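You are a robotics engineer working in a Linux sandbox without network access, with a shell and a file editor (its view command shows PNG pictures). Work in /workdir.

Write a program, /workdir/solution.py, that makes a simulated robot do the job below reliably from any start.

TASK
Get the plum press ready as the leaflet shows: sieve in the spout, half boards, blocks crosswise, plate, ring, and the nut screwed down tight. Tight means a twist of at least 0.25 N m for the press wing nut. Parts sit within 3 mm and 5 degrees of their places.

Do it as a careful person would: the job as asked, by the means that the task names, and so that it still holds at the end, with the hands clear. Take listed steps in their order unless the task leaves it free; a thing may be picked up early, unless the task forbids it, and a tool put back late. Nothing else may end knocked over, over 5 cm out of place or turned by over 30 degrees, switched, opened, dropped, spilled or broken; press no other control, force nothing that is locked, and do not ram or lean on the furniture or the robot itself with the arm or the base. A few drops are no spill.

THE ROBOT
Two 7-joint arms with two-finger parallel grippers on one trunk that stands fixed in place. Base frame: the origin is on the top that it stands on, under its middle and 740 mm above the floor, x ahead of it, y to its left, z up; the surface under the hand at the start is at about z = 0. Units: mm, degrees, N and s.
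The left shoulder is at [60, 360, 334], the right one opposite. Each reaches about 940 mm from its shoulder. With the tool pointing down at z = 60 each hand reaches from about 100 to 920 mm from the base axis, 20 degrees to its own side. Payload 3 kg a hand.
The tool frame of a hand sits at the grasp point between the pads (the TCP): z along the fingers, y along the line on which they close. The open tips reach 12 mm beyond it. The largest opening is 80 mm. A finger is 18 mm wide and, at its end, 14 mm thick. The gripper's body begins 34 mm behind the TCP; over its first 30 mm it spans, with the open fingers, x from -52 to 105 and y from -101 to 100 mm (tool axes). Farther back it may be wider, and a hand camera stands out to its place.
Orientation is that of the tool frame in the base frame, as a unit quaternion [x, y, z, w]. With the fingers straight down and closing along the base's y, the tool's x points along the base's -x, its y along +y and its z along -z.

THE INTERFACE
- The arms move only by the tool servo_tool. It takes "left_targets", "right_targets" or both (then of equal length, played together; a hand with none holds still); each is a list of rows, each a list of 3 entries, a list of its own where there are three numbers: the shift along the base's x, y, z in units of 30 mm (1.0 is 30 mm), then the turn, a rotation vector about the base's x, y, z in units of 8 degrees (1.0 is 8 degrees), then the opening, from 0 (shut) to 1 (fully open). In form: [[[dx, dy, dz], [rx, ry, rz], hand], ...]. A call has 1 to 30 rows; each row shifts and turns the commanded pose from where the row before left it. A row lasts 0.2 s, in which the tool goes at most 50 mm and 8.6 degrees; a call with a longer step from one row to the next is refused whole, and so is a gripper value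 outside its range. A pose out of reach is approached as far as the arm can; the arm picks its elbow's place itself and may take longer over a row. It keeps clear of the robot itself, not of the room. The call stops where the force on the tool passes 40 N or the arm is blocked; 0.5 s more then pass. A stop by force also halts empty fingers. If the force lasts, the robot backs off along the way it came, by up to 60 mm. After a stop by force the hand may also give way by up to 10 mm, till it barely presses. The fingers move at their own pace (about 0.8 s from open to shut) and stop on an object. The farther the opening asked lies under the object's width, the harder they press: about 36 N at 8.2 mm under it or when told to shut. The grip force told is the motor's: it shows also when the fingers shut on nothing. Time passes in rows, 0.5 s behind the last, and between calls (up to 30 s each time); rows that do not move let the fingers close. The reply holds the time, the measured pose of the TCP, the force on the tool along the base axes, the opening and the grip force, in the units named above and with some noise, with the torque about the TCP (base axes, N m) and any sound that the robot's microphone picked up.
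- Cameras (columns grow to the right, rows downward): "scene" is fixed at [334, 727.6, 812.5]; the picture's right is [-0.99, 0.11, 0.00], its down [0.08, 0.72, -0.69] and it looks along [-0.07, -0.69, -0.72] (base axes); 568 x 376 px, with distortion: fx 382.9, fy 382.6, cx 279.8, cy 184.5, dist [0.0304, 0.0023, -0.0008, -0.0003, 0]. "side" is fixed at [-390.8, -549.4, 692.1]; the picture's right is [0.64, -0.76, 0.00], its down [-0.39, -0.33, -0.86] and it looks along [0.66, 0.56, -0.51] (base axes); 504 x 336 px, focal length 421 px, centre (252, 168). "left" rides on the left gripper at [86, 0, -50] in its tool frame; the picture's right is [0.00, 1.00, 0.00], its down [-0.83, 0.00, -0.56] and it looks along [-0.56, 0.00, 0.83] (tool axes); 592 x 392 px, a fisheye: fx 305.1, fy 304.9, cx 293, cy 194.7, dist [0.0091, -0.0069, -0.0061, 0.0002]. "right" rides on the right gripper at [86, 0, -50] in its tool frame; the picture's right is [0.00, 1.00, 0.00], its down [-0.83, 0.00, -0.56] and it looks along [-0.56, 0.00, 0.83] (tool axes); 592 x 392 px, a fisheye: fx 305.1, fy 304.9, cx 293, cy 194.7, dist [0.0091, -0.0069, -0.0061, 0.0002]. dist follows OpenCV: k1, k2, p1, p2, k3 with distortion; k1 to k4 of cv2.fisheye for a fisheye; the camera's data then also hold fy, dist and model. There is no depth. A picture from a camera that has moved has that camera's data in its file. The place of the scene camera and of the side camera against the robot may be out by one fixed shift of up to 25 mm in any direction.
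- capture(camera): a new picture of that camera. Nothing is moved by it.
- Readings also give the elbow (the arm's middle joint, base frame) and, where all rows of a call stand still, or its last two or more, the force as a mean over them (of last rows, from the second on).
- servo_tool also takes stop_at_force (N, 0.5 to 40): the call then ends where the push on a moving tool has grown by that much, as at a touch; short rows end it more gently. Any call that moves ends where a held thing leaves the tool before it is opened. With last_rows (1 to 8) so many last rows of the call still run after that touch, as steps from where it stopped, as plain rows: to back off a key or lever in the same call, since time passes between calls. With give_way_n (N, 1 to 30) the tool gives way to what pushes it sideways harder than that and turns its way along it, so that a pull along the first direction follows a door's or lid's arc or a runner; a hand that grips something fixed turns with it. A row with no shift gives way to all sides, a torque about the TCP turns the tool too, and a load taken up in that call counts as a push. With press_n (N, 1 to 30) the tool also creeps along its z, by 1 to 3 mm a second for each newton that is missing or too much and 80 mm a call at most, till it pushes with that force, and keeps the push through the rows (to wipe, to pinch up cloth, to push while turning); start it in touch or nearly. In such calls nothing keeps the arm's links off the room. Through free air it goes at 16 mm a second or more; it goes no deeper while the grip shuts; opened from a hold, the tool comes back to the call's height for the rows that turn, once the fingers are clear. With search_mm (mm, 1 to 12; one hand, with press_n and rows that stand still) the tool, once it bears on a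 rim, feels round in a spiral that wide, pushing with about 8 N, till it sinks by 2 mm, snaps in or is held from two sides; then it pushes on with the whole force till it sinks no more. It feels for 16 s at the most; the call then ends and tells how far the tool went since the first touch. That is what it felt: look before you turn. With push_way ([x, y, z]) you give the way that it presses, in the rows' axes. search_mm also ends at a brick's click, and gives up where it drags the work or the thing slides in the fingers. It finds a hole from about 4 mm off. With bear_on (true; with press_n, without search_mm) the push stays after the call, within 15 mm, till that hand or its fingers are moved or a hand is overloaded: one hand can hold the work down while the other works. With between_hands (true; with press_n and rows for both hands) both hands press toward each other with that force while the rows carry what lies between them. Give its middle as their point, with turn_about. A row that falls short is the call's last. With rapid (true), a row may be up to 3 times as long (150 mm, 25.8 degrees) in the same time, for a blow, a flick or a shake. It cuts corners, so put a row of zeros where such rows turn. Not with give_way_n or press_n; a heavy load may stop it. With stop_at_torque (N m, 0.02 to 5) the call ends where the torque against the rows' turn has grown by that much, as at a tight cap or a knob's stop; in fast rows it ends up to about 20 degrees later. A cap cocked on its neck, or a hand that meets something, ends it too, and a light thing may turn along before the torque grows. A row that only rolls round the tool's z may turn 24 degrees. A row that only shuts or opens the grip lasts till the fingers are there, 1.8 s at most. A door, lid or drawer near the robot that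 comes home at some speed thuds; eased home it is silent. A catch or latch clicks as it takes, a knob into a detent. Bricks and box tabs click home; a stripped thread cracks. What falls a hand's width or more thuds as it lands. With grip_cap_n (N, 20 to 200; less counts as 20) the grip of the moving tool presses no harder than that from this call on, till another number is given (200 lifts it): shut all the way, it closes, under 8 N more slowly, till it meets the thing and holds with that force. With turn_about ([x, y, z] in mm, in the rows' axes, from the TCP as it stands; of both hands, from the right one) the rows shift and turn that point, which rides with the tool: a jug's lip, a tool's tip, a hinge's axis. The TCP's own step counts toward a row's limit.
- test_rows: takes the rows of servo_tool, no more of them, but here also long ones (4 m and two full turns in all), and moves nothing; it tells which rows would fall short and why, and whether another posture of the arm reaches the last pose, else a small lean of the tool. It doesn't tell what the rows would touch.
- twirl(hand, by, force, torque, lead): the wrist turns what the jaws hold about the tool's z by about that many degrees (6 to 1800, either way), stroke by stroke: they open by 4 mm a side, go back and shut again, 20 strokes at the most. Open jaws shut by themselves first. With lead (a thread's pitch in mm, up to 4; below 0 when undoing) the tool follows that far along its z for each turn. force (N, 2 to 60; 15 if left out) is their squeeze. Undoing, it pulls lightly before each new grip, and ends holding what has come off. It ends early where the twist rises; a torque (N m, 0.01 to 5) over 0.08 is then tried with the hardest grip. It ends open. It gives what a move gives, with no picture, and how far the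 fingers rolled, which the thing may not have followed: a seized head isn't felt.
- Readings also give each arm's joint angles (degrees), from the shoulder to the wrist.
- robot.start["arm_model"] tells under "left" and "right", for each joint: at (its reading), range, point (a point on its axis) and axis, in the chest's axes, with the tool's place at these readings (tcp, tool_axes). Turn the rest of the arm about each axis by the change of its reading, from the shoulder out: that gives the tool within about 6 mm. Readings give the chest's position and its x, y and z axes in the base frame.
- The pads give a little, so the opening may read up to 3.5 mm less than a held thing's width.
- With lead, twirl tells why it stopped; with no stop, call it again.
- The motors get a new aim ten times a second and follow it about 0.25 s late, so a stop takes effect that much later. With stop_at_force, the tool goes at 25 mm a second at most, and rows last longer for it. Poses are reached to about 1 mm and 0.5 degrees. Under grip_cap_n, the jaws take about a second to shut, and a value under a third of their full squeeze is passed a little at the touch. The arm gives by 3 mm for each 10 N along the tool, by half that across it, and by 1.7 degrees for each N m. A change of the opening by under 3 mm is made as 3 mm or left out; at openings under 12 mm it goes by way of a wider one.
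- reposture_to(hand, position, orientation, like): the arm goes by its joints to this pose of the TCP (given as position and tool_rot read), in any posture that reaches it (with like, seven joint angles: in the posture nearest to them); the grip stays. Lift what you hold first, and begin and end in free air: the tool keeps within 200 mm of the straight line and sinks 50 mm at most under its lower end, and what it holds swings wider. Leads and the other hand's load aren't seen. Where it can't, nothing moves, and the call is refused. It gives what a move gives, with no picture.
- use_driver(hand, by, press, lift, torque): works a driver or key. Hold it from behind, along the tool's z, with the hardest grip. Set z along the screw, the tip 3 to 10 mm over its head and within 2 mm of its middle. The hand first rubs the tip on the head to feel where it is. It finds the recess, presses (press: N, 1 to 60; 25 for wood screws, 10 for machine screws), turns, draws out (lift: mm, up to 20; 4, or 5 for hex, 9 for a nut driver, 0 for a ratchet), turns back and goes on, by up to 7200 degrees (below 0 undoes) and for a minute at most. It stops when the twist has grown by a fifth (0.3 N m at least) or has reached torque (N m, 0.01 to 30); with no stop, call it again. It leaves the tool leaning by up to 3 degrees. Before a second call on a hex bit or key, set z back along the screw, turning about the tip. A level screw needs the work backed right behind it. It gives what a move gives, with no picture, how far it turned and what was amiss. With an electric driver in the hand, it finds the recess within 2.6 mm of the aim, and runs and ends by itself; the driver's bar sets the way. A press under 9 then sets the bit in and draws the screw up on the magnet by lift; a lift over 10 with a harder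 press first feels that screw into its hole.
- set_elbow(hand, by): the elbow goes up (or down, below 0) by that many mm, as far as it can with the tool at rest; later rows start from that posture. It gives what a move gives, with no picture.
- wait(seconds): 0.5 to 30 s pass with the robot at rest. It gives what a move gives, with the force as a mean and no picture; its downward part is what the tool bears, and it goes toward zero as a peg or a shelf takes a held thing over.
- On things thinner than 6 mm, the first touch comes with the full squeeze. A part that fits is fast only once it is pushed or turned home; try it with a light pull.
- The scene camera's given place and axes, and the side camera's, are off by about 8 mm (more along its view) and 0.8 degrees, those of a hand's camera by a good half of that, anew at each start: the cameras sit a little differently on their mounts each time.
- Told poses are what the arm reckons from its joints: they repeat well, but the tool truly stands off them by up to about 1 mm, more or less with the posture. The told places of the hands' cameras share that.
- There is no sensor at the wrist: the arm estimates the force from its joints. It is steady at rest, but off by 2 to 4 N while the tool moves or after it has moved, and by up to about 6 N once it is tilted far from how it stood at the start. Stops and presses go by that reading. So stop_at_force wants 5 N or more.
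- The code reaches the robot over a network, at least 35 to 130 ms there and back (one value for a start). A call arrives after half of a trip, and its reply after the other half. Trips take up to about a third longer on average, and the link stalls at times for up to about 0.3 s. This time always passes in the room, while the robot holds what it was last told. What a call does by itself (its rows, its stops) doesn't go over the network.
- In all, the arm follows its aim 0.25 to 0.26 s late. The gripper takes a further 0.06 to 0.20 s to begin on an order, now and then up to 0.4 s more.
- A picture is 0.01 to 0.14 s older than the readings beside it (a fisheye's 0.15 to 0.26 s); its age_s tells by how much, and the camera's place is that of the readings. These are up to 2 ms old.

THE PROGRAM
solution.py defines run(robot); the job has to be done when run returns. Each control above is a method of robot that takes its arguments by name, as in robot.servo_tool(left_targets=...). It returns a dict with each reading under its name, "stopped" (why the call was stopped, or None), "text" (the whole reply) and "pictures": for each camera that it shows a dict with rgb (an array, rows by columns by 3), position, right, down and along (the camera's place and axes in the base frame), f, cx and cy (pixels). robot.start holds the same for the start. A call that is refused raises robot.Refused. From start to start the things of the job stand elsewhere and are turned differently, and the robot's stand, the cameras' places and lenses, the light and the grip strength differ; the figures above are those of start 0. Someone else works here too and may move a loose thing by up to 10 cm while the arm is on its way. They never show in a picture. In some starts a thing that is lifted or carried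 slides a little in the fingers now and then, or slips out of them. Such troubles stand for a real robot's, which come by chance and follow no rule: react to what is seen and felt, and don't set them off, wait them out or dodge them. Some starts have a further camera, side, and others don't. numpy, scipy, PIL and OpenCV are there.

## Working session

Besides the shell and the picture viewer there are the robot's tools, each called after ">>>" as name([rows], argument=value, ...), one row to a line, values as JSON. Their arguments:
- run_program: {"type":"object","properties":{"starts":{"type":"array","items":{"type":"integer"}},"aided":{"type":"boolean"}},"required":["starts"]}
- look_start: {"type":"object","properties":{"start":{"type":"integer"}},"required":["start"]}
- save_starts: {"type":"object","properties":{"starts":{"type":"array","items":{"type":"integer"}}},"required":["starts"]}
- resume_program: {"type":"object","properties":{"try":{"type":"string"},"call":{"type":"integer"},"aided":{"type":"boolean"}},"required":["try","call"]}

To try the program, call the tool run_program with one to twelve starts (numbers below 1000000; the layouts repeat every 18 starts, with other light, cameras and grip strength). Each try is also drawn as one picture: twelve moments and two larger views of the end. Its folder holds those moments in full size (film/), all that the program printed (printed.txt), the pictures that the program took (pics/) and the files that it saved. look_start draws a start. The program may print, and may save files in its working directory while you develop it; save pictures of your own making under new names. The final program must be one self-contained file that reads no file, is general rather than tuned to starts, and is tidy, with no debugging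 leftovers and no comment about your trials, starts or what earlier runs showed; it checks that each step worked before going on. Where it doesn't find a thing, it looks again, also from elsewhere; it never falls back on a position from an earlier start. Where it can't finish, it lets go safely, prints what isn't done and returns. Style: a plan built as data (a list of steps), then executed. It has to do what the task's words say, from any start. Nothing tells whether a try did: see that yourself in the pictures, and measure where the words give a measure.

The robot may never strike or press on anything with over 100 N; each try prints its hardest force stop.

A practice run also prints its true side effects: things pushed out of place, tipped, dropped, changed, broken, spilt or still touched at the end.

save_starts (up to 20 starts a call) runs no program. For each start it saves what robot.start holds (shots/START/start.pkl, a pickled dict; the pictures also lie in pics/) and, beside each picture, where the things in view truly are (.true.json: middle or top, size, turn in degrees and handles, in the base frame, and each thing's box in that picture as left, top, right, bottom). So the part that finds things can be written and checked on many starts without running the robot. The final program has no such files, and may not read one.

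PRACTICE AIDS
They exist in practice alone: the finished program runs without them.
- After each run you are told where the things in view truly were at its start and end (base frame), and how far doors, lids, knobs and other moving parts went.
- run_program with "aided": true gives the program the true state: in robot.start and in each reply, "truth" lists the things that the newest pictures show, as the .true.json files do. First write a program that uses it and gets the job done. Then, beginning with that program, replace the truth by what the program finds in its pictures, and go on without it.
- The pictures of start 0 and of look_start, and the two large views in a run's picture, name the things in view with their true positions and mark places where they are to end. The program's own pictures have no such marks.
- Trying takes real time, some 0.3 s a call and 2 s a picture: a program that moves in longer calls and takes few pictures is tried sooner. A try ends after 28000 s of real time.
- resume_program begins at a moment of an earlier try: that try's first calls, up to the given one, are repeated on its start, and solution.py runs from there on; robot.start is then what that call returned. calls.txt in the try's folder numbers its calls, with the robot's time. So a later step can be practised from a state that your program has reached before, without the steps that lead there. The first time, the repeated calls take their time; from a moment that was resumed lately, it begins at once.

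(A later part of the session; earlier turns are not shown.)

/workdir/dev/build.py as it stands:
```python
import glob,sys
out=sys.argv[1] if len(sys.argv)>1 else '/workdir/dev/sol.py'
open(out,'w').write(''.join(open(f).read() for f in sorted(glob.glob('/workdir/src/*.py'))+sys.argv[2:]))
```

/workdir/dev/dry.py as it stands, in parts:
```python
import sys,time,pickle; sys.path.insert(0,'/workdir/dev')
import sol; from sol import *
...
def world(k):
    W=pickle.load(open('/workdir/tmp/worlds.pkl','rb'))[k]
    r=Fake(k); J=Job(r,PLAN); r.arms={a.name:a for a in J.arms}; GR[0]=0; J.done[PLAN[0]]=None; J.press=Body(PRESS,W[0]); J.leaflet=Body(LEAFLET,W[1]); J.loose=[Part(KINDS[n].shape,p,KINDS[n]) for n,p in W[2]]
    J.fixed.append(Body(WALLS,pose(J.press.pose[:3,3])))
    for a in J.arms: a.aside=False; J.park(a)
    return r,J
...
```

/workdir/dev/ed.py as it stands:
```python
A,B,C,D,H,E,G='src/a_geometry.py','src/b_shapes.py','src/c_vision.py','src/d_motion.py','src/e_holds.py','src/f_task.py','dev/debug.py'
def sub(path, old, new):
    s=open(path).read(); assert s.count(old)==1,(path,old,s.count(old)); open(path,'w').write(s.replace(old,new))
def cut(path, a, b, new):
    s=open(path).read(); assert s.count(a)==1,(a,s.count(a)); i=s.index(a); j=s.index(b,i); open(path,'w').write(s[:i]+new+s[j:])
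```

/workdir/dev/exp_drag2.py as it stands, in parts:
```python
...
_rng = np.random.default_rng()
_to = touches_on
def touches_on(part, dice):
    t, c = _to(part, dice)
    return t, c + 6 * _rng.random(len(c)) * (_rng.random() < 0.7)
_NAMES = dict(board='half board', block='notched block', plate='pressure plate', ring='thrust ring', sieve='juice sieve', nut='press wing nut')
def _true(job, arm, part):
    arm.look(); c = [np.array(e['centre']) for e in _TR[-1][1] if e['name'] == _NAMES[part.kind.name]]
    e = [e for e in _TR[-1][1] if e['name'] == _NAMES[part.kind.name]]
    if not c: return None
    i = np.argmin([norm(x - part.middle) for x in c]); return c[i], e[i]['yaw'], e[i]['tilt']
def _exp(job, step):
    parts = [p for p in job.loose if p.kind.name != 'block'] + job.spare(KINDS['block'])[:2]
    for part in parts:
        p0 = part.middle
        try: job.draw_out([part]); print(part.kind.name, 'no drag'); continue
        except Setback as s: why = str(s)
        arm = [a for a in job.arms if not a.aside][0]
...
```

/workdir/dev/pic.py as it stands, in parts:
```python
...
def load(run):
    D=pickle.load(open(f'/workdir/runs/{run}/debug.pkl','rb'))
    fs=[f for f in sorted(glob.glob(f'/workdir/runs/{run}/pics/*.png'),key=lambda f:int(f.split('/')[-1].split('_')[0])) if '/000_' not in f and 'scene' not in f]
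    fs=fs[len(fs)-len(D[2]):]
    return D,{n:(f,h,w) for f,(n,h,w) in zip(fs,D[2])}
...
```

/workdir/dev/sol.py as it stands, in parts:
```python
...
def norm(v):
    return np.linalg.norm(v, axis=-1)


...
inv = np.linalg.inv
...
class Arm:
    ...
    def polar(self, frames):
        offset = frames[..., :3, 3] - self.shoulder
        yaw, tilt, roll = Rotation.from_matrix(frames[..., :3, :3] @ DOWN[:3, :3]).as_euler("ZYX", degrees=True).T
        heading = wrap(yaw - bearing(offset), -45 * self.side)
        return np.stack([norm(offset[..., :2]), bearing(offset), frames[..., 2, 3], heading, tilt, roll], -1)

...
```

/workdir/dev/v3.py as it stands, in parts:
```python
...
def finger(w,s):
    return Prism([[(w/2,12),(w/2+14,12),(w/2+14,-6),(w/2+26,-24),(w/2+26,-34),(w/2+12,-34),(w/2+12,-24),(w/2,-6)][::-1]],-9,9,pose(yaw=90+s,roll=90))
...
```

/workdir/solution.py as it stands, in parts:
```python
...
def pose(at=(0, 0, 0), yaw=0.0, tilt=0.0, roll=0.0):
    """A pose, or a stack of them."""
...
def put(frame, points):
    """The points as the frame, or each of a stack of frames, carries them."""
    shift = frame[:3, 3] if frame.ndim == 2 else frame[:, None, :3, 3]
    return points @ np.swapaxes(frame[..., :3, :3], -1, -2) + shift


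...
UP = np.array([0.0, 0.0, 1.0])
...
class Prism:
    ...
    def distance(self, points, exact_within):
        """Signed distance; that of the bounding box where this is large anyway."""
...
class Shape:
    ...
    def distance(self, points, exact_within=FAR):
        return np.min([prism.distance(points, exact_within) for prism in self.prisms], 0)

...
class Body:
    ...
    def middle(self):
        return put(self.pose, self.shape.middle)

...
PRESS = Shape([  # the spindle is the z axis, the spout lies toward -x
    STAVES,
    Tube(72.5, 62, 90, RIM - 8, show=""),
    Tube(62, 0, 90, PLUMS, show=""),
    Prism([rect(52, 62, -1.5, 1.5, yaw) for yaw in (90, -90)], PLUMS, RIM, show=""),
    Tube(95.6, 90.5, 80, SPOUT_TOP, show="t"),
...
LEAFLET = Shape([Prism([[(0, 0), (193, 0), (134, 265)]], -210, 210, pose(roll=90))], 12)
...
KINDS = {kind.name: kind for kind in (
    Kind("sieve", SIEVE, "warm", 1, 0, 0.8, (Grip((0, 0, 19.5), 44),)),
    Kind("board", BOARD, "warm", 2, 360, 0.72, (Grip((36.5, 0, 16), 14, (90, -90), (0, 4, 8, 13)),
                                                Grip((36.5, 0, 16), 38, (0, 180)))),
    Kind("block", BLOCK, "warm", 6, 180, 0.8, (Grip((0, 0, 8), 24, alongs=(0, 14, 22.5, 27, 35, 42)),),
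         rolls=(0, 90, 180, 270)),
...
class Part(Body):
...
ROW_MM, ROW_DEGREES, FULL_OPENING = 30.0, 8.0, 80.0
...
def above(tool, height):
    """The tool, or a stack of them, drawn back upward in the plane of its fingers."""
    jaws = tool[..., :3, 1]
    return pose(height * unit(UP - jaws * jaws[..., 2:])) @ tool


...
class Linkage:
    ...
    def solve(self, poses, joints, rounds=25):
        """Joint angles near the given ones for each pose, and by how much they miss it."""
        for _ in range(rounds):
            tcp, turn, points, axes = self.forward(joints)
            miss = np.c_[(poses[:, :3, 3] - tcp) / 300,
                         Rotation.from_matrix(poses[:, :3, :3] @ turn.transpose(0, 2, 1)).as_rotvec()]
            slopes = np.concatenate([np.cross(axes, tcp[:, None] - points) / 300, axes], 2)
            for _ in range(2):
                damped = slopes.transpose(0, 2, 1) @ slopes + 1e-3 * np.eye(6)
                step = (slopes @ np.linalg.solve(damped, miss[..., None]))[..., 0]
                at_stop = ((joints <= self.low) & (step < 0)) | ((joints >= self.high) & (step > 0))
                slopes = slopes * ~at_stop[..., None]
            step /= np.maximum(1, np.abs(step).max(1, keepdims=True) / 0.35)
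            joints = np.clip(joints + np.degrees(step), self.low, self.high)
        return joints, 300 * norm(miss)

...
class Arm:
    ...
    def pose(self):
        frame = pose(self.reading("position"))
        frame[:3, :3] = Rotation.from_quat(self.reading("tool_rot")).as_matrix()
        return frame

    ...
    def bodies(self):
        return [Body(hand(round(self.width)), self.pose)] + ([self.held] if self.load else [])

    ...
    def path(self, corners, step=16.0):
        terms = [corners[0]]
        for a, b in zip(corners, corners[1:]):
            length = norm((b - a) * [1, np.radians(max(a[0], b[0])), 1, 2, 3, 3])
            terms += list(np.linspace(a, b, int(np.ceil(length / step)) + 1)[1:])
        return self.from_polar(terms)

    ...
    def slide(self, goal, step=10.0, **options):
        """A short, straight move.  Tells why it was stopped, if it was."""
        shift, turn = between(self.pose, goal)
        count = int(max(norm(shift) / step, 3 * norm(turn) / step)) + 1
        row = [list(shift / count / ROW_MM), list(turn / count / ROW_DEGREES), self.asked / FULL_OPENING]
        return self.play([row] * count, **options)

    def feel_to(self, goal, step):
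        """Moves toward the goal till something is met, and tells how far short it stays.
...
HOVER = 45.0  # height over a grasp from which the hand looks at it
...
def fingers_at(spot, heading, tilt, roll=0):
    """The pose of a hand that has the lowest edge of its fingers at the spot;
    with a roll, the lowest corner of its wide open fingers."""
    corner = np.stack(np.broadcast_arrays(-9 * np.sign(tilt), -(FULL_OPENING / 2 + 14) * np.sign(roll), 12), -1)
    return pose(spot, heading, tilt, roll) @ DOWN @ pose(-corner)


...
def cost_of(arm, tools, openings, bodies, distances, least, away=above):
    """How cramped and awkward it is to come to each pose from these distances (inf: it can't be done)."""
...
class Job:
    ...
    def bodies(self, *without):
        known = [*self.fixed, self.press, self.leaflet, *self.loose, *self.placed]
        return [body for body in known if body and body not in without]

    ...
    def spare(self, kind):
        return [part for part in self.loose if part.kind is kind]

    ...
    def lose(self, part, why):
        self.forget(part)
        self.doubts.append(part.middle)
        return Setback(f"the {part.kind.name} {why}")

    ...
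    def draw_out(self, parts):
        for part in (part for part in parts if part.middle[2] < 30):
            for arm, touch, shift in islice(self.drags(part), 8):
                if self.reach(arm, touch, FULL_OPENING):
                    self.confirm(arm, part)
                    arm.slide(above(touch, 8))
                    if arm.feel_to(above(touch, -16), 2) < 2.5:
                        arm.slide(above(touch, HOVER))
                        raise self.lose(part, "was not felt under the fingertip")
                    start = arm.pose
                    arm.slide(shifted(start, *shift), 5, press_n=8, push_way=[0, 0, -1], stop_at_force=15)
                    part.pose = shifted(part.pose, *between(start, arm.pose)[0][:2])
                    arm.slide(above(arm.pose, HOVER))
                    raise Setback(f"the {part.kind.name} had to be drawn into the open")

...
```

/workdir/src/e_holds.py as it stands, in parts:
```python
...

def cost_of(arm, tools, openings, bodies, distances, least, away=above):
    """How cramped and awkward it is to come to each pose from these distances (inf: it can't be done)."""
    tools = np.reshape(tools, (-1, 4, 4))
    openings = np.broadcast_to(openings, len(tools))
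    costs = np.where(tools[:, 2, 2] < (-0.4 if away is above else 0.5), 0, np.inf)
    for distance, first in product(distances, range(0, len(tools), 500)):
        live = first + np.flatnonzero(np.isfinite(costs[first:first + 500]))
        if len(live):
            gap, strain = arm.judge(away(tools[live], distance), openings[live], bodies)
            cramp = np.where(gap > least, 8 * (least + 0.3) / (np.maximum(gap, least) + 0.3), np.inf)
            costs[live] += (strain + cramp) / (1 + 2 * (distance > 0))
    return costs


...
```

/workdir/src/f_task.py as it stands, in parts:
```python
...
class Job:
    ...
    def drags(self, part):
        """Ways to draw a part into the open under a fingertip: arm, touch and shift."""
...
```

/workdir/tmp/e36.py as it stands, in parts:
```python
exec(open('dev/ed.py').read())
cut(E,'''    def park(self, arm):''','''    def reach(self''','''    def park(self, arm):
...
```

>>> run_program(starts=[173,176,178,3], aided=true)

```text
start 173: the program ran to its end; ended at 420 s after 155 calls; force stops 0; side effects: none; picture: runs/040_start173/film.png
truly, at the start (base frame, mm): half board middle [178.0, -275.0, 14.0], turned -87.0 degrees; half board middle [455.0, -330.0, 14.0], turned -98.0 degrees; notched block middle [376.0, -27.0, 11.0], turned 10.0 degrees; notched block middle [212.0, 62.0, 11.0], turned 9.0 degrees; notched block middle [147.0, 118.0, 11.0], turned -4.0 degrees; notched block middle [404.0, 31.0, 11.0], turned -3.0 degrees; notched block middle [282.0, 113.0, 11.0], turned 2.0 degrees; notched block middle [295.0, 198.0, 11.0], turned 36.0 degrees; pressure plate middle [162.0, -485.0, 11.0], turned -74.0 degrees; thrust ring middle [318.0, -483.0, 5.0], turned -114.0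 degrees; juice sieve middle [370.0, -392.0, 15.0], turned -75.0 degrees; press wing nut middle [573.0, -261.0, 12.0], turned -69.0 degrees; press leaflet middle [623.0, 27.0, 133.0], turned -90.0 degrees
truly, at the end (base frame, mm): half board middle [178.0, -275.0, 14.0], turned -87.0 degrees; half board middle [455.0, -362.0, 14.0], turned -98.0 degrees; notched block middle [376.0, -27.0, 11.0], turned 10.0 degrees; notched block middle [181.0, 48.0, 11.0], turned 9.0 degrees; notched block middle [147.0, 118.0, 11.0], turned -4.0 degrees; notched block middle [404.0, 31.0, 11.0], turned -3.0 degrees; notched block middle [282.0, 113.0, 11.0], turned 2.0 degrees; notched block middle [308.0, 230.0, 11.0], turned 36.0 degrees; pressure plate middle [139.0, -507.0, 11.0], turned -72.0 degrees; thrust ring middle [306.0, -513.0, 5.0], turned -114.0 degrees; juice sieve middle [337.0, -397.0, 15.0], turned -72.0 degrees; press wing nut middle [559.0, -263.0, 12.0], turned -67.0 degrees; enamel beaker middle [233.0, -150.0, 26.0], turned -90.0 degrees
sieve  into the open tilt/roll [ 43. -15.] shift 34 miss (array([-1., -5.]), 0)
board  into the open tilt/roll [ 45. -11.] shift 34 miss (array([-2.,  0.]), 0)
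board no drag
ring  into the open tilt/roll [51. -5.] shift 35 miss (array([-1.,  1.]), 0)
nut  into the open tilt/roll [ 47. -12.] shift 34 miss (array([16., 10.]), 0)
plate  into the open tilt/roll [ 55. -11.] shift 35 miss (array([-1.,  2.]), 0)
block  into the open tilt/roll [27.  3.] shift 35 miss (array([-0., -0.]), 0)
block  into the open tilt/roll [30. -8.] shift 34 miss (array([0., 0.]), 0)
quit

start 176: the program ran to its end; ended at 393 s after 153 calls; force stops 0; side effects: none; picture: runs/040_start176/film.png
truly, at the start (base frame, mm): half board middle [248.0, -25.0, 14.0], turned -122.0 degrees; half board middle [357.0, -64.0, 14.0], turned -87.0 degrees; notched block middle [193.0, 248.0, 11.0], turned -29.0 degrees; notched block middle [277.0, 339.0, 11.0], turned -23.0 degrees; notched block middle [217.0, 416.0, 11.0], turned 0.0 degrees; notched block middle [472.0, 205.0, 11.0], turned 25.0 degrees; notched block middle [464.0, 318.0, 11.0], turned -13.0 degrees; notched block middle [377.0, 441.0, 11.0], turned -21.0 degrees; pressure plate middle [159.0, -155.0, 11.0], turned -90.0 degrees; thrust ring middle [288.0, -167.0, 5.0], turned -75.0 degrees; juice sieve middle [463.0, -26.0, 15.0], turned -79.0 degrees; press wing nut middle [471.0, 56.0, 12.0], turned -73.0 degrees
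truly, at the end (base frame, mm): half board middle [217.0, -38.0, 14.0], turned -123.0 degrees; half board middle [344.0, -95.0, 14.0], turned -87.0 degrees; notched block middle [193.0, 248.0, 11.0], turned -29.0 degrees; notched block middle [277.0, 339.0, 11.0], turned -23.0 degrees; notched block middle [248.0, 404.0, 11.0], turned 0.0 degrees; notched block middle [472.0, 205.0, 11.0], turned 25.0 degrees; notched block middle [464.0, 318.0, 11.0], turned -13.0 degrees; notched block middle [377.0, 441.0, 11.0], turned -21.0 degrees; pressure plate middle [190.0, -168.0, 11.0], turned -85.0 degrees; thrust ring middle [289.0, -201.0, 5.0], turned -75.0 degrees; juice sieve middle [465.0, -50.0, 19.0], turned -49.0 degrees; press wing nut middle [506.0, 56.0, 12.0], turned -72.0 degrees; enamel beaker middle [233.0, 150.0, 26.0], turned -90.0 degrees; press leaflet middle [666.0, 415.0, 133.0], turned -93.0 degrees
board  into the open tilt/roll [30. -7.] shift 34 miss (array([1., 1.]), 0)
board  into the open tilt/roll [ 11. -11.] shift 34 miss (array([1., 2.]), 0)
ring  into the open tilt/roll [23. 23.] shift 35 miss (array([1., 2.]), 0)
plate  into the open tilt/roll [ 41. -12.] shift 34 miss (array([0., 2.]), 0)
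nut  into the open tilt/roll [ 25. -21.] shift 35 miss (array([ 0., -1.]), 0)
sieve  into the open tilt/roll [10. -5.] shift 36 miss (array([ 3., 13.]), 71)
block no drag
block  into the open tilt/roll [54.  6.] shift 33 miss (array([ 1., -0.]), 0)
quit

start 178: the program ran to its end; ended at 456 s after 177 calls; force stops 0; side effects: none; picture: runs/040_start178/film.png
truly, at the start (base frame, mm): half board middle [66.0, -140.0, 14.0], turned -121.0 degrees; half board middle [441.0, -74.0, 14.0], turned -54.0 degrees; notched block middle [165.0, 85.0, 11.0], turned 0.0 degrees; notched block middle [104.0, 132.0, 11.0], turned 0.0 degrees; notched block middle [154.0, 222.0, 11.0], turned 9.0 degrees; notched block middle [402.0, 177.0, 11.0], turned 3.0 degrees; notched block middle [371.0, 238.0, 11.0], turned 4.0 degrees; notched block middle [308.0, 350.0, 11.0], turned -18.0 degrees; pressure plate middle [206.0, -366.0, 11.0], turned -125.0 degrees; thrust ring middle [259.0, -238.0, 5.0], turned -111.0 degrees; juice sieve middle [417.0, -324.0, 15.0], turned -55.0 degrees; press wing nut middle [441.0, -193.0, 12.0], turned -84.0 degrees; press leaflet middle [623.0, 368.0, 133.0], turned -88.0 degrees
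truly, at the end (base frame, mm): half board middle [78.0, -169.0, 14.0], turned -121.0 degrees; half board middle [475.0, -73.0, 14.0], turned -55.0 degrees; notched block middle [165.0, 85.0, 11.0], turned 0.0 degrees; notched block middle [72.0, 144.0, 11.0], turned 1.0 degrees; notched block middle [154.0, 222.0, 11.0], turned 9.0 degrees; notched block middle [402.0, 177.0, 11.0], turned 3.0 degrees; notched block middle [385.0, 270.0, 11.0], turned 5.0 degrees; notched block middle [308.0, 350.0, 11.0], turned -18.0 degrees; pressure plate middle [215.0, -390.0, 11.0], turned -122.0 degrees; thrust ring middle [285.0, -262.0, 5.0], turned -112.0 degrees; juice sieve middle [409.0, -325.0, 15.0], turned -56.0 degrees; press wing nut middle [452.0, -202.0, 12.0], turned -84.0 degrees; press leaflet middle [623.0, 368.0, 133.0], turned -88.0 degrees; enamel beaker middle [183.0, 0.0, 26.0], turned -90.0 degrees
ring  into the open tilt/roll [ 43. -15.] shift 34 miss (array([ 2., -1.]), 0)
board  into the open tilt/roll [35. -5.] shift 33 miss (array([-1.,  3.]), 0)
board  into the open tilt/roll [39.  6.] shift 35 miss (array([-1., -1.]), 0)
plate  into the open tilt/roll [53. -1.] shift 35 miss (array([-4.,  7.]), 0)
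sieve  into the open tilt/roll [ 25. -10.] shift 5 miss (array([-2., -1.]), 0)
nut  into the open tilt/roll [31. -7.] shift 14 miss (array([ 0., -0.]), 0)
block  into the open tilt/roll [27. 13.] shift 33 miss (array([-2., -1.]), 0)
block  into the open tilt/roll [ -7. -28.] shift 36 miss (array([-0., -1.]), 0)
quit

start 3: the program ran to its end; ended at 430 s after 166 calls; force stops 0; side effects: none; picture: runs/040_start3/film.png
truly, at the start (base frame, mm): half board middle [218.0, -268.0, 14.0], turned -60.0 degrees; half board middle [362.0, -184.0, 14.0], turned -113.0 degrees; notched block middle [251.0, 105.0, 11.0], turned -26.0 degrees; notched block middle [219.0, 198.0, 11.0], turned -9.0 degrees; notched block middle [199.0, 273.0, 11.0], turned -1.0 degrees; notched block middle [433.0, 126.0, 11.0], turned -4.0 degrees; notched block middle [346.0, 189.0, 11.0], turned 20.0 degrees; notched block middle [358.0, 293.0, 11.0], turned 24.0 degrees; pressure plate middle [276.0, -448.0, 11.0], turned -113.0 degrees; thrust ring middle [382.0, -362.0, 5.0], turned -63.0 degrees; juice sieve middle [472.0, -276.0, 15.0], turned -125.0 degrees; press wing nut middle [500.0, -180.0, 12.0], turned -101.0 degrees; press leaflet middle [651.0, 182.0, 133.0], turned -74.0 degrees
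truly, at the end (base frame, mm): half board middle [218.0, -302.0, 14.0], turned -60.0 degrees; half board middle [385.0, -208.0, 14.0], turned -113.0 degrees; notched block middle [251.0, 105.0, 11.0], turned -26.0 degrees; notched block middle [219.0, 198.0, 11.0], turned -9.0 degrees; notched block middle [199.0, 273.0, 11.0], turned -1.0 degrees; notched block middle [433.0, 126.0, 11.0], turned -4.0 degrees; notched block middle [377.0, 203.0, 11.0], turned 20.0 degrees; notched block middle [334.0, 318.0, 11.0], turned 24.0 degrees; pressure plate middle [263.0, -478.0, 11.0], turned -106.0 degrees; thrust ring middle [394.0, -393.0, 5.0], turned -63.0 degrees; juice sieve middle [478.0, -299.0, 19.0], turned -143.0 degrees; press wing nut middle [535.0, -180.0, 12.0], turned -101.0 degrees; enamel beaker middle [233.0, -50.0, 26.0], turned -90.0 degrees; press leaflet middle [651.0, 182.0, 133.0], turned -74.0 degrees
ring  into the open tilt/roll [-3. 29.] shift 34 miss (array([-2.,  2.]), 0)
board  into the open tilt/roll [ 51. -25.] shift 34 miss (array([-1.,  1.]), 0)
sieve  into the open tilt/roll [32. -9.] shift 35 miss (array([-8., 11.]), 71)
board  into the open tilt/roll [ 40. -13.] shift 34 miss (array([-2.,  1.]), 0)
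plate  into the open tilt/roll [41. -6.] shift 35 miss (array([-1.,  3.]), 0)
nut  into the open tilt/roll [ 55. -10.] shift 34 miss (array([-1.,  2.]), 0)
block  into the open tilt/roll [41. 11.] shift 35 miss (array([0., 0.]), 0)
block  into the open tilt/roll [ 10. -28.] shift 35 miss (array([-1.,  1.]), 0)
quit
```

```bash
cd /workdir && cp tmp/clean_v2.py solution.py && python dev/build.py && sed -n 1,70p dev/dry.py && cat > tmp/t173.py <<'E'
import sys; sys.path.insert(0,'/workdir/dev')
from dry import *
import pickle
D=pickle.load(open('/workdir/runs/040_start173/debug.pkl','rb'))
s=D[1][0][2]
r,J=world(173%18)
J.press=Body(PRESS,s['press']); J.leaflet=Body(LEAFLET,s['leaflet'])
J.loose=[Part(KINDS[n].shape,p,KINDS[n]) for n,p in s['loose']]
part=min(J.spare(KINDS['board']),key=lambda p:p.middle[0])
J.loose=[p for p in J.loose if p is part or p.kind.name not in('board','sieve')]
others=J.bodies(part); arm=J.arms[1]
rng=np.random.default_rng(0)
print(part.pose.round(2))
for spot in [(36.5,0,28),(36.5,-14,28),(36.5,14,28),(27,-30,28),(27,30,28),(36.5,-40,14),(36.5,40,14),(27,-40,14),(27,40,14),(12,-50,14),(12,50,14),(12,-25,14),(12,25,14),(20,-48,14),(20,48,14)]:
    h,t,ro=rng.uniform([0,-33,-42],[360,55,42],(6000,3)).T
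    T=fingers_at(np.tile(put(part.pose,np.array(spot,float)),(6000,1)),h,t,ro)
    c=cost_of(arm,T,FULL_OPENING,others,(-2,HOVER),3.5); ok=np.isfinite(c)
    print(spot,put(part.pose,np.array(spot,float)).round(),ok.sum(),ok.any() and (np.c_[h,t,ro][ok].min(0).round(),np.c_[h,t,ro][ok].max(0).round(),c.min().round(1)),flush=True)
E
OMP_NUM_THREADS=1 python tmp/t173.py
```

```text
import sys,time,pickle; sys.path.insert(0,'/workdir/dev')
import sol; from sol import *
np.set_printoptions(precision=1,suppress=True,linewidth=200)
class Fake:
    class Refused(Exception): pass
    def __init__(s,k):
        s.start=pickle.load(open(f'/workdir/shots/{k}/start.pkl','rb')); s.now=dict(s.start,stopped=None); s.t=0; s.ww=1
    def wait(s,seconds): s.t+=seconds; return s.now
    def set_elbow(s,hand,by): a=s.arms[hand]; s.now[hand+'_joint angles']=a.postures(a.pose[None])[0][0]; return s.now
    def test_rows(s,**k): return {'text':'ok'}
    def servo_tool(s,**k):
        for h in ('left','right'):
            for d,r,o in k.get(h+'_targets',[]):
                assert norm(np.array(d))*30<=50 and norm(np.array(r))*8<=8.6,(d,r)
                s.now[h+'_position']=np.array(s.now[h+'_position'])+np.array(d)*30
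                s.now[h+'_tool_rot']=(Rotation.from_rotvec(np.array(r)*8,degrees=True)*Rotation.from_quat(s.now[h+'_tool_rot'])).as_quat()
                _joints(s,h); s.now[h+'_width']=o*80 if o else max(s.ww-1,0); s.t+=.2
        s.t+=.5
        return s.now
sol.settle=lambda *a,**k:1.0; sol.screened=lambda *a:False
import types; Arm.look=lambda s:types.SimpleNamespace(eye=put(s.pose,CAMERA[:3,3]))
def _joints(s,h):
    T=pose(s.now[h+'_position']); T[:3,:3]=Rotation.from_quat(s.now[h+'_tool_rot']).as_matrix()
    s.now[h+'_joint angles']=s.arms[h].linkage.next_posture(T,np.array(s.now[h+'_joint angles']))
GR=[0]; _gr=Arm.grazes
def _gr2(*a): r=_gr(*a); GR[0]+=r; return r
Arm.grazes=_gr2
_fg=Job.forget
def _hunt(j,kind): j.doubts.clear(); j.loose+=[p for p in _GONE]; _GONE.clear()
_GONE=[]
def _fg2(j,p): _fg(j,p); _GONE.append(p)
Job.forget=_fg2; Job.hunt=_hunt
ROOM=[13]
_ap=Job.approach
def _ap2(j,p,room): ROOM[0]=room; return _ap(j,p,room)
Job.approach=_ap2
def world(k):
    W=pickle.load(open('/workdir/tmp/worlds.pkl','rb'))[k]
    r=Fake(k); J=Job(r,PLAN); r.arms={a.name:a for a in J.arms}; GR[0]=0; J.done[PLAN[0]]=None; J.press=Body(PRESS,W[0]); J.leaflet=Body(LEAFLET,W[1]); J.loose=[Part(KINDS[n].shape,p,KINDS[n]) for n,p in W[2]]
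    J.fixed.append(Body(WALLS,pose(J.press.pose[:3,3])))
    for a in J.arms: a.aside=False; J.park(a)
    return r,J
def play(r,J,steps,tries=6):
    out=[]; oa=Job.reach; ol=Job.let_go
    def ap(job,arm,tool,o=None,**k):
        if o is not None: r.ww=o-ROOM[0]
        ok=oa(job,arm,tool,o,**k); t=arm.polar(tool)
        if ok and o is not None: out.append(f"{'DRAG' if o==80 else round(r.ww)}:{arm.name[0]} r{t[0]:.0f} h{t[3]:.0f} t{t[4]:.0f}")
        return ok
    def lg(job,arm,*a): t=arm.polar(arm.pose); out[-1]+=f">h{t[3]:.0f} t{t[4]:.0f}"; return ol(job,arm,*a)
    Job.reach=ap; Job.let_go=lg; ok=True
    for st in steps:
        if st.action=='tighten': continue
        for _ in range(tries):
            try: J.done[st]=getattr(J,st.action)(st); break
            except Setback as e:
                if 'had to be drawn' not in str(e): out.append('!!'+str(e).replace('part had to change its hold','REGRASP').replace('the ',''))
        else: ok=False; break
    Job.reach=oa; Job.let_go=ol
    return ok,out
def main(k):
    r,J=world(k); t0=time.time(); ok,out=play(r,J,PLAN[1:])
    short=' '.join(x.split(':')[0]+x.split(':')[1][0] if ':' in x else x for x in out)
    print(k,'OK' if ok else 'FAIL',round(r.t),round(time.time()-t0),'graze',GR[0],' | '.join(out) if len(sys.argv)==2 else short,flush=True)
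if __name__=="__main__":
    for k in sys.argv[1:]: main(int(k))Traceback (most recent call last):
  File "/workdir/tmp/t173.py", line 5, in <module>
    s=D[1][0][2]
      ~~~~^^^
IndexError: list index out of range
```

```bash
cd /workdir && sed -i '/^D=pickle/d;/^s=D/d;/^J.press=Body/d;/^J.loose=\[Part/d' tmp/t173.py && OMP_NUM_THREADS=1 python tmp/t173.py
```

```text
[[   1.    -0.     0.   147.6]
 [   0.     1.     0.  -277. ]
 [   0.     0.     1.     0. ]
 [   0.     0.     0.     1. ]]
(36.5, 0, 28) [ 184. -275.   28.] 0 False
(36.5, -14, 28) [ 185. -289.   28.] 1 (array([ 9., 47., -1.]), array([ 9., 47., -1.]), np.float64(7.4))
(36.5, 14, 28) [ 183. -261.   28.] 1 (array([16., 40., -4.]), array([16., 40., -4.]), np.float64(13.8))
(27, -30, 28) [ 176. -306.   28.] 13 (array([  1.,  44., -33.]), array([358.,  54.,  40.]), np.float64(5.7))
(27, 30, 28) [ 173. -246.   28.] 0 False
(36.5, -40, 14) [ 186. -315.   14.] 29 (array([  7., -33., -37.]), array([353.,  55.,  41.]), np.float64(4.0))
(36.5, 40, 14) [ 182. -235.   14.] 0 False
(27, -40, 14) [ 176. -316.   14.] 10 (array([  4.,  48., -35.]), array([359.,  54.,  -0.]), np.float64(4.7))
(27, 40, 14) [ 173. -236.   14.] 0 False
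(12, -50, 14) [ 162. -326.   14.] 0 False
(12, 50, 14) [ 157. -227.   14.] 4 (array([ 13.,  20., -41.]), array([103.,  53.,   6.]), np.float64(7.5))
(12, -25, 14) [ 161. -301.   14.] 0 False
(12, 25, 14) [ 158. -251.   14.] 0 False
(20, -48, 14) [ 170. -324.   14.] 6 (array([ 15.,  50., -39.]), array([345.,  54.,  -2.]), np.float64(5.6))
(20, 48, 14) [ 165. -228.   14.] 2 (array([  2.,  12., -42.]), array([ 16.,  21., -41.]), np.float64(9.2))
```

```bash
cd /workdir && python - <<'E'
exec(open('dev/ed.py').read())
cut(H,'def touches_on','def cost_of','''def touches_on(part, dice):
    """Many poses in which a finger of the open hand bears on the top of the part, and how askew each is.
    The finger lands well within the part's highest face, or else well clear of it."""
    share, heading, tilt, roll = dice.uniform([-1, 0, -33, -42], [1, 360, 55, 42], (12000, 4)).T
    size, points = part.shape.high - part.shape.low, part.points
    way, along = part.pose[:3, size.argmax()], share * (size.max() / 2 - 16)
    face = points[points[:, 2] > points[:, 2].max() - 2] if part.flat else points
    spots = face.mean(0) + np.outer(along, way)
    spots[:, 2] = [points[norm((points - spot)[:, :2]) < 19, 2].max(initial=0) for spot in spots]
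    beyond = np.abs(along) - np.ptp(face @ way) / 2
    costs = np.where((beyond < -4) | (beyond > 19), np.abs(np.abs(roll) - 10) / 30 + 2 * np.abs(share), np.inf)
    return fingers_at(spots, heading, tilt, roll), costs


''')
sub('dev/exp_drag2.py',"    return t, c + 6 * _rng.random(len(c)) * (_rng.random() < 0.7)",
"""    if part.kind.name == 'board' and _rng.random() < 0.7 and part.middle[0] > 200:
        y = put(inv(part.pose), t[:, :3, 3] + np.einsum('nij,nj->ni', t[:, :3, :3], np.c_[9 * np.sign(t[:, 2, 0]) * -1, -54 * np.sign(t[:, 2, 1]), np.full(len(t), 12)]))[:, 1]
        c = c + 20 * (np.abs(y) < 42.5)
    return t, c + 6 * _rng.random(len(c)) * (_rng.random() < 0.7)""")
E
python dev/build.py && cat > tmp/t173b.py <<'E'
import sys; sys.path.insert(0,'/workdir/dev')
from dry import *
r,J=world(11)
part=min(J.spare(KINDS['board']),key=lambda p:p.middle[0])
J.loose=[p for p in J.loose if p is part or p.kind.name not in('board','sieve')]
def corner(t): return t[:,:3,3]+np.einsum('nij,nj->ni',t[:,:3,:3],np.c_[-9*np.sign(t[:,2,0]),-54*np.sign(t[:,2,1]),np.full(len(t),12)])
for p in {p.kind.name:p for p in world(11)[1].loose}.values():
    t,c=touches_on(p,J.dice); s=put(inv(p.pose),corner(t))[np.isfinite(c)]
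    print(p.kind.name,len(s),s.min(0),s.max(0),np.unique(s[:,2].round()))
for i in range(4):
    for arm,t,sh in islice(J.drags(part),2): print(i,arm.name,arm.polar(t).round(),put(inv(part.pose),corner(t[None]))[0],sh.round(),flush=True)
E
OMP_NUM_THREADS=1 python tmp/t173b.py
```

```text
sieve 12000 [-6.  0. 29.] [ 6.  0. 29.] [29.]
board 5783 [ 36.5 -43.9  14. ] [36.5 43.9 28. ] [14. 28.]
nut 12000 [-13.  -0.  24.] [13.  0. 24.] [24.]
plate 5859 [-13.9   0.   21. ] [13.9  0.  21. ] [21.]
ring 12000 [-0. -1.  9.] [0. 1. 9.] [9.]
block 12000 [-36.  -0.  22.] [36.  0. 22.] [22.]
0 right [120.  -2.  38. -24.  54. -17.] [ 36.5 -37.6  14. ] [ 40. -97.   0.]
0 right [120.  -2.  38. -24.  54. -17.] [ 36.5 -37.6  14. ] [ 99. -99.   0.]
1 right [127.  -1.  42. -21.  51. -24.] [ 36.5 -39.2  14. ] [ 40. -97.   0.]
1 right [127.  -1.  42. -21.  51. -24.] [ 36.5 -39.2  14. ] [ 99. -99.   0.]
2 right [132.  -2.  41. -13.  51. -22.] [ 36.5 -40.7  14. ] [ 40. -97.   0.]
2 right [132.  -2.  41. -13.  51. -22.] [ 36.5 -40.7  14. ] [ 99. -99.   0.]
3 right [131.  -1.  39. -16.  54. -21.] [ 36.5 -37.2  14. ] [ 40. -97.   0.]
3 right [131.  -1.  39. -16.  54. -21.] [ 36.5 -37.2  14. ] [ 99. -99.   0.]
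```

```bash
cd /workdir && python dev/build.py solution.py dev/debug.py dev/exp_drag2.py
```

```text
(no output)
```

>>> run_program(starts=[173,176,178,3,7], aided=true)

```text
start 173: the program ran to its end; ended at 431 s after 163 calls; force stops 0; side effects: none; picture: runs/041_start173/film.png
truly, at the start (base frame, mm): half board middle [178.0, -275.0, 14.0], turned -87.0 degrees; half board middle [455.0, -330.0, 14.0], turned -98.0 degrees; notched block middle [376.0, -27.0, 11.0], turned 10.0 degrees; notched block middle [212.0, 62.0, 11.0], turned 9.0 degrees; notched block middle [147.0, 118.0, 11.0], turned -4.0 degrees; notched block middle [404.0, 31.0, 11.0], turned -3.0 degrees; notched block middle [282.0, 113.0, 11.0], turned 2.0 degrees; notched block middle [295.0, 198.0, 11.0], turned 36.0 degrees; pressure plate middle [162.0, -485.0, 11.0], turned -74.0 degrees; thrust ring middle [318.0, -483.0, 5.0], turned -114.0 degrees; juice sieve middle [370.0, -392.0, 15.0], turned -75.0 degrees; press wing nut middle [573.0, -261.0, 12.0], turned -69.0 degrees; press leaflet middle [623.0, 27.0, 133.0], turned -90.0 degrees
truly, at the end (base frame, mm): half board middle [252.0, -350.0, 14.0], turned -86.0 degrees; half board middle [456.0, -363.0, 14.0], turned -98.0 degrees; notched block middle [376.0, -27.0, 11.0], turned 10.0 degrees; notched block middle [212.0, 62.0, 11.0], turned 9.0 degrees; notched block middle [147.0, 118.0, 11.0], turned -4.0 degrees; notched block middle [404.0, 31.0, 11.0], turned -3.0 degrees; notched block middle [314.0, 126.0, 11.0], turned 2.0 degrees; notched block middle [308.0, 229.0, 11.0], turned 36.0 degrees; pressure plate middle [149.0, -515.0, 11.0], turned -79.0 degrees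; thrust ring middle [318.0, -483.0, 5.0], turned -114.0 degrees; juice sieve middle [366.0, -405.0, 15.0], turned -73.0 degrees; press wing nut middle [551.0, -269.0, 12.0], turned -69.0 degrees; enamel beaker middle [233.0, -150.0, 26.0], turned -90.0 degrees; press leaflet middle [623.0, 27.0, 133.0], turned -90.0 degrees
sieve  the fingertip tilt/roll [ 32. -13.] shift 1 miss (array([-7., -5.]), 0)
ring  into the open tilt/roll [36. 10.] shift 35 miss (array([ 11., -32.]), 0)
board  into the open tilt/roll [28. -1.] shift 36 miss (array([-1.,  1.]), 0)
board  into the open tilt/roll [ 43. -35.] shift 103 miss (array([-1., -2.]), 0)
nut  into the open tilt/roll [53. -4.] shift 34 miss (array([7., 3.]), 0)
plate  into the open tilt/roll [ 53. -11.] shift 36 miss (array([-2.,  1.]), 0)
block  into the open tilt/roll [27.  3.] shift 34 miss (array([-1., -1.]), 0)
block  into the open tilt/roll [ 11. -28.] shift 35 miss (array([-0.,  0.]), 0)
quit

start 176: the program ran to its end; ended at 478 s after 172 calls; force stops 0; side effects: none; picture: runs/041_start176/film.png
truly, at the start (base frame, mm): half board middle [248.0, -25.0, 14.0], turned -122.0 degrees; half board middle [357.0, -64.0, 14.0], turned -87.0 degrees; notched block middle [193.0, 248.0, 11.0], turned -29.0 degrees; notched block middle [277.0, 339.0, 11.0], turned -23.0 degrees; notched block middle [217.0, 416.0, 11.0], turned 0.0 degrees; notched block middle [472.0, 205.0, 11.0], turned 25.0 degrees; notched block middle [464.0, 318.0, 11.0], turned -13.0 degrees; notched block middle [377.0, 441.0, 11.0], turned -21.0 degrees; pressure plate middle [159.0, -155.0, 11.0], turned -90.0 degrees; thrust ring middle [288.0, -167.0, 5.0], turned -75.0 degrees; juice sieve middle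 [463.0, -26.0, 15.0], turned -79.0 degrees; press wing nut middle [471.0, 56.0, 12.0], turned -73.0 degrees
truly, at the end (base frame, mm): half board middle [216.0, -38.0, 14.0], turned -123.0 degrees; half board middle [345.0, -94.0, 14.0], turned -87.0 degrees; notched block middle [94.0, 149.0, 11.0], turned -34.0 degrees; notched block middle [277.0, 339.0, 11.0], turned -23.0 degrees; notched block middle [217.0, 416.0, 11.0], turned 0.0 degrees; notched block middle [459.0, 236.0, 11.0], turned 24.0 degrees; notched block middle [464.0, 318.0, 11.0], turned -13.0 degrees; notched block middle [377.0, 441.0, 11.0], turned -21.0 degrees; pressure plate middle [173.0, -187.0, 11.0], turned -88.0 degrees; thrust ring middle [289.0, -200.0, 5.0], turned -76.0 degrees; juice sieve middle [456.0, -31.0, 15.0], turned -78.0 degrees; press wing nut middle [486.0, 55.0, 12.0], turned -72.0 degrees; enamel beaker middle [233.0, 150.0, 26.0], turned -90.0 degrees
board  into the open tilt/roll [36. -2.] shift 33 miss (array([1., 2.]), 0)
board  into the open tilt/roll [ -6. -34.] shift 35 miss (array([1., 2.]), 0)
ring  into the open tilt/roll [ 28. -14.] shift 34 miss (array([1., 2.]), 0)
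nut  into the open tilt/roll [27.  2.] shift 34 miss (array([-19.,  -1.]), 0)
plate  into the open tilt/roll [ 48. -12.] shift 34 miss (array([1., 1.]), 0)
sieve  the fingertip tilt/roll [ 35. -10.] shift 0 miss (array([-6., -5.]), 0)
block  into the open tilt/roll [40. 18.] shift 35 miss (array([ 0., -0.]), 0)
block  into the open tilt/roll [ 11. -41.] shift 142 miss (array([1., 3.]), 0)
quit

start 178: the program ran to its end; ended at 457 s after 175 calls; force stops 0; side effects: none; picture: runs/041_start178/film.png
truly, at the start (base frame, mm): half board middle [66.0, -140.0, 14.0], turned -121.0 degrees; half board middle [441.0, -74.0, 14.0], turned -54.0 degrees; notched block middle [165.0, 85.0, 11.0], turned 0.0 degrees; notched block middle [104.0, 132.0, 11.0], turned 0.0 degrees; notched block middle [154.0, 222.0, 11.0], turned 9.0 degrees; notched block middle [402.0, 177.0, 11.0], turned 3.0 degrees; notched block middle [371.0, 238.0, 11.0], turned 4.0 degrees; notched block middle [308.0, 350.0, 11.0], turned -18.0 degrees; pressure plate middle [206.0, -366.0, 11.0], turned -125.0 degrees; thrust ring middle [259.0, -238.0, 5.0], turned -111.0 degrees; juice sieve middle [417.0, -324.0, 15.0], turned -55.0 degrees; press wing nut middle [441.0, -193.0, 12.0], turned -84.0 degrees; press leaflet middle [623.0, 368.0, 133.0], turned -88.0 degrees
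truly, at the end (base frame, mm): half board middle [74.0, -157.0, 14.0], turned -121.0 degrees; half board middle [476.0, -75.0, 14.0], turned -54.0 degrees; notched block middle [165.0, 85.0, 11.0], turned 0.0 degrees; notched block middle [104.0, 132.0, 11.0], turned 0.0 degrees; notched block middle [189.0, 221.0, 11.0], turned 9.0 degrees; notched block middle [402.0, 177.0, 11.0], turned 3.0 degrees; notched block middle [384.0, 269.0, 11.0], turned 4.0 degrees; notched block middle [308.0, 350.0, 11.0], turned -18.0 degrees; pressure plate middle [218.0, -390.0, 11.0], turned -126.0 degrees; thrust ring middle [283.0, -262.0, 5.0], turned -111.0 degrees; juice sieve middle [383.0, -342.0, 15.0], turned -54.0 degrees; press wing nut middle [440.0, -193.0, 12.0], turned -84.0 degrees; enamel beaker middle [183.0, 0.0, 26.0], turned -90.0 degrees; press leaflet middle [623.0, 368.0, 133.0], turned -88.0 degrees
ring  into the open tilt/roll [ 34. -17.] shift 35 miss (array([0., 0.]), 0)
board  into the open tilt/roll [35. -4.] shift 17 miss (array([ 1., -1.]), 0)
board  into the open tilt/roll [40. 11.] shift 36 miss (array([ 0., -1.]), 0)
plate  into the open tilt/roll [ 55. -20.] shift 24 miss (array([ 3., -3.]), 0)
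nut  into the open tilt/roll [28. -3.] shift 6 miss (array([-6.,  4.]), 0)
sieve  into the open tilt/roll [48. -7.] shift 34 miss (array([-2., -5.]), 0)
block  into the open tilt/roll [  7. -22.] shift 36 miss (array([-2., -2.]), 0)
block  into the open tilt/roll [50. 13.] shift 35 miss (array([-1., -0.]), 0)
quit

start 3: the program ran to its end; ended at 415 s after 158 calls; force stops 0; side effects: none; picture: runs/041_start3/film.png
truly, at the start (base frame, mm): half board middle [218.0, -268.0, 14.0], turned -60.0 degrees; half board middle [362.0, -184.0, 14.0], turned -113.0 degrees; notched block middle [251.0, 105.0, 11.0], turned -26.0 degrees; notched block middle [219.0, 198.0, 11.0], turned -9.0 degrees; notched block middle [199.0, 273.0, 11.0], turned -1.0 degrees; notched block middle [433.0, 126.0, 11.0], turned -4.0 degrees; notched block middle [346.0, 189.0, 11.0], turned 20.0 degrees; notched block middle [358.0, 293.0, 11.0], turned 24.0 degrees; pressure plate middle [276.0, -448.0, 11.0], turned -113.0 degrees; thrust ring middle [382.0, -362.0, 5.0], turned -63.0 degrees; juice sieve middle [472.0, -276.0, 15.0], turned -125.0 degrees; press wing nut middle [500.0, -180.0, 12.0], turned -101.0 degrees; press leaflet middle [651.0, 182.0, 133.0], turned -74.0 degrees
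truly, at the end (base frame, mm): half board middle [285.0, -328.0, 14.0], turned -53.0 degrees; half board middle [386.0, -193.0, 14.0], turned -112.0 degrees; notched block middle [251.0, 105.0, 11.0], turned -26.0 degrees; notched block middle [219.0, 198.0, 11.0], turned -9.0 degrees; notched block middle [199.0, 273.0, 11.0], turned -1.0 degrees; notched block middle [433.0, 126.0, 11.0], turned -4.0 degrees; notched block middle [369.0, 212.0, 11.0], turned 20.0 degrees; notched block middle [334.0, 317.0, 11.0], turned 24.0 degrees; pressure plate middle [265.0, -477.0, 11.0], turned -110.0 degrees; thrust ring middle [397.0, -393.0, 5.0], turned -63.0 degrees; juice sieve middle [475.0, -280.0, 15.0], turned -126.0 degrees; press wing nut middle [512.0, -177.0, 12.0], turned -101.0 degrees; press leaflet middle [651.0, 182.0, 133.0], turned -74.0 degrees; enamel beaker middle [233.0, -50.0, 26.0], turned -90.0 degrees
ring  into the open tilt/roll [ 21. -13.] shift 35 miss (array([-0.,  2.]), 0)
sieve  into the open tilt/roll [13. -5.] shift 5 miss (array([0., 2.]), 0)
board t where it was tilt/roll [50. -8.] shift 3 miss (array([ 68., -59.]), 0)
board  into the open tilt/roll [41. -4.] shift 23 miss (array([2., 0.]), 0)
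plate  into the open tilt/roll [ 53. -11.] shift 30 miss (array([-1., -1.]), 0)
nut  into the open tilt/roll [55. -8.] shift 22 miss (array([-12.,   5.]), 0)
block  into the open tilt/roll [22. 11.] shift 35 miss (array([-0., -0.]), 0)
block  into the open tilt/roll [20. 11.] shift 34 miss (array([-1.,  0.]), 0)
quit

start 7: the program ran to its end; ended at 436 s after 164 calls; force stops 0; side effects: none; picture: runs/041_start7/film.png
truly, at the start (base frame, mm): half board middle [145.0, 31.0, 14.0], turned -58.0 degrees; half board middle [445.0, 11.0, 14.0], turned -98.0 degrees; notched block middle [187.0, 254.0, 11.0], turned 31.0 degrees; notched block middle [279.0, 337.0, 11.0], turned -15.0 degrees; notched block middle [221.0, 398.0, 11.0], turned -1.0 degrees; notched block middle [409.0, 285.0, 11.0], turned -18.0 degrees; notched block middle [384.0, 398.0, 11.0], turned 4.0 degrees; notched block middle [381.0, 483.0, 11.0], turned 19.0 degrees; pressure plate middle [143.0, -163.0, 11.0], turned -78.0 degrees; thrust ring middle [292.0, -139.0, 5.0], turned -108.0 degrees; juice sieve middle [442.0, -154.0, 15.0], turned -89.0 degrees; press wing nut middle [561.0, 98.0, 12.0], turned -94.0 degrees; press leaflet middle [650.0, 465.0, 133.0], turned -102.0 degrees
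truly, at the end (base frame, mm): half board middle [114.0, 19.0, 14.0], turned -57.0 degrees; half board middle [477.0, -2.0, 14.0], turned -98.0 degrees; notched block middle [91.0, 129.0, 11.0], turned 30.0 degrees; notched block middle [279.0, 337.0, 11.0], turned -15.0 degrees; notched block middle [221.0, 398.0, 11.0], turned -1.0 degrees; notched block middle [409.0, 285.0, 11.0], turned -18.0 degrees; notched block middle [353.0, 385.0, 11.0], turned 4.0 degrees; notched block middle [381.0, 483.0, 11.0], turned 19.0 degrees; pressure plate middle [144.0, -192.0, 11.0], turned -84.0 degrees; thrust ring middle [279.0, -170.0, 5.0], turned -108.0 degrees; juice sieve middle [437.0, -164.0, 15.0], turned -88.0 degrees; press wing nut middle [561.0, 98.0, 12.0], turned -94.0 degrees; enamel beaker middle [233.0, 150.0, 26.0], turned -90.0 degrees; press leaflet middle [650.0, 465.0, 133.0], turned -102.0 degrees
ring  into the open tilt/roll [30. -7.] shift 34 miss (array([1., 0.]), 0)
board  into the open tilt/roll [ 42. -10.] shift 35 miss (array([1., 1.]), 0)
sieve  into the open tilt/roll [41. -5.] shift 4 miss (array([-0., -7.]), 0)
board  into the open tilt/roll [25. -9.] shift 33 miss (array([0., 1.]), 0)
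plate  into the open tilt/roll [45. -8.] shift 33 miss (array([2., 4.]), 0)
block  into the open tilt/roll [ 9. -4.] shift 68 miss (array([-69., -62.]), 0)
block  into the open tilt/roll [ 28. -10.] shift 33 miss (array([ 0., -0.]), 0)
quit
```

```bash
cd /workdir && grep -n "block" runs/041_start7/debug.txt | tail -8 | cut -c1-200; python - <<'E'
exec(open('dev/ed.py').read())
cut(H,'def touches_on','def cost_of','''def touches_on(part, dice):
    """Many poses in which a finger of the open hand bears on the top of the part, and how unsure each is.
    They lie along the part's highest face, and the sure ones have solid stuff right under the finger."""
    share, heading, tilt, roll = dice.uniform([-1, 0, -33, -42], [1, 360, 55, 42], (12000, 4)).T
    size, points = part.shape.high - part.shape.low, part.points
    face = points[points[:, 2] > points[:, 2].max() - 2] if part.flat else points
    spots = face.mean(0) + np.outer(share, part.pose[:3, size.argmax()] * (size.max() / 2 - 16))
    spots[:, 2] = [points[norm((points - spot)[:, :2]) < 19, 2].max(initial=0) for spot in spots]
    hollow = part.distance(spots - 8 * UP) > -2.5
    return fingers_at(spots, heading, tilt, roll), np.abs(np.abs(roll) - 10) / 30 + 2 * np.abs(share) + 10 * hollow


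''')
sub(E,'''                    if arm.feel_to(above(touch, -16), 2) < 2.5:
                        arm.slide(above(touch, HOVER))
                        raise self.lose(part, "was not felt under the fingertip")
''','''                    arm.feel_to(above(touch, -16), 2)
''')
cut('dev/exp_drag2.py',"    if part.kind.name == 'board' and","    return t, c + 6","")
sub('tmp/t173b.py',"[np.isfinite(c)]","[c<c.min()+5]")
sub('tmp/t173b.py',"s.min(0),s.max(0)","np.abs(s).min(0),s.max(0)")
sub('tmp/t173b.py',"range(4)","range(2)")
E
python dev/build.py && OMP_NUM_THREADS=1 python tmp/t173b.py; python dev/build.py solution.py dev/debug.py dev/exp_drag2.py
```

```text
80:[138 367]    fit block  0.90 moved [-0.6  0.   0.1  0.   0.   0.1] at [186.  253.6   0.1] pic 138 
86:[147 380]    fit block  0.93 moved [-0.8 -0.4 -0.3  0.   0.  -0. ] at [ 90.2 128.6  -0.2]  pic 147
90:[155 425]    fit block  0.96 moved [ 0.1  0.5 -0.2  0.   0.   0.1] at [383.8 398.2  -0.2] pic 155 
96:[164 436]    fit block  0.95 moved [0.5 0.6 0.  0.  0.  0.1] at [353.5 385.6  -0.2]  pic 164
sieve 12000 [ 0.  0. 29.] [ 6.  0. 29.] [29.]
board 6220 [36.5  0.  14. ] [36.5 43.9 28. ] [14. 28.]
nut 2279 [10.  0. 24.] [12.5  0.  24. ] [24.]
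plate 2073 [10.5  0.  21. ] [15.5  0.  21. ] [21.]
ring 12000 [0. 0. 9.] [0. 1. 9.] [9.]
block 12000 [ 0.  0. 22.] [36.  0. 22.] [22.]
0 right [120.  -2.  38. -24.  54. -17.] [ 36.5 -37.6  14. ] [ 40. -97.   0.]
0 right [120.  -2.  38. -24.  54. -17.] [ 36.5 -37.6  14. ] [ 99. -99.   0.]
1 right [127.  -1.  42. -21.  51. -24.] [ 36.5 -39.2  14. ] [ 40. -97.   0.]
1 right [127.  -1.  42. -21.  51. -24.] [ 36.5 -39.2  14. ] [ 99. -99.   0.]
```

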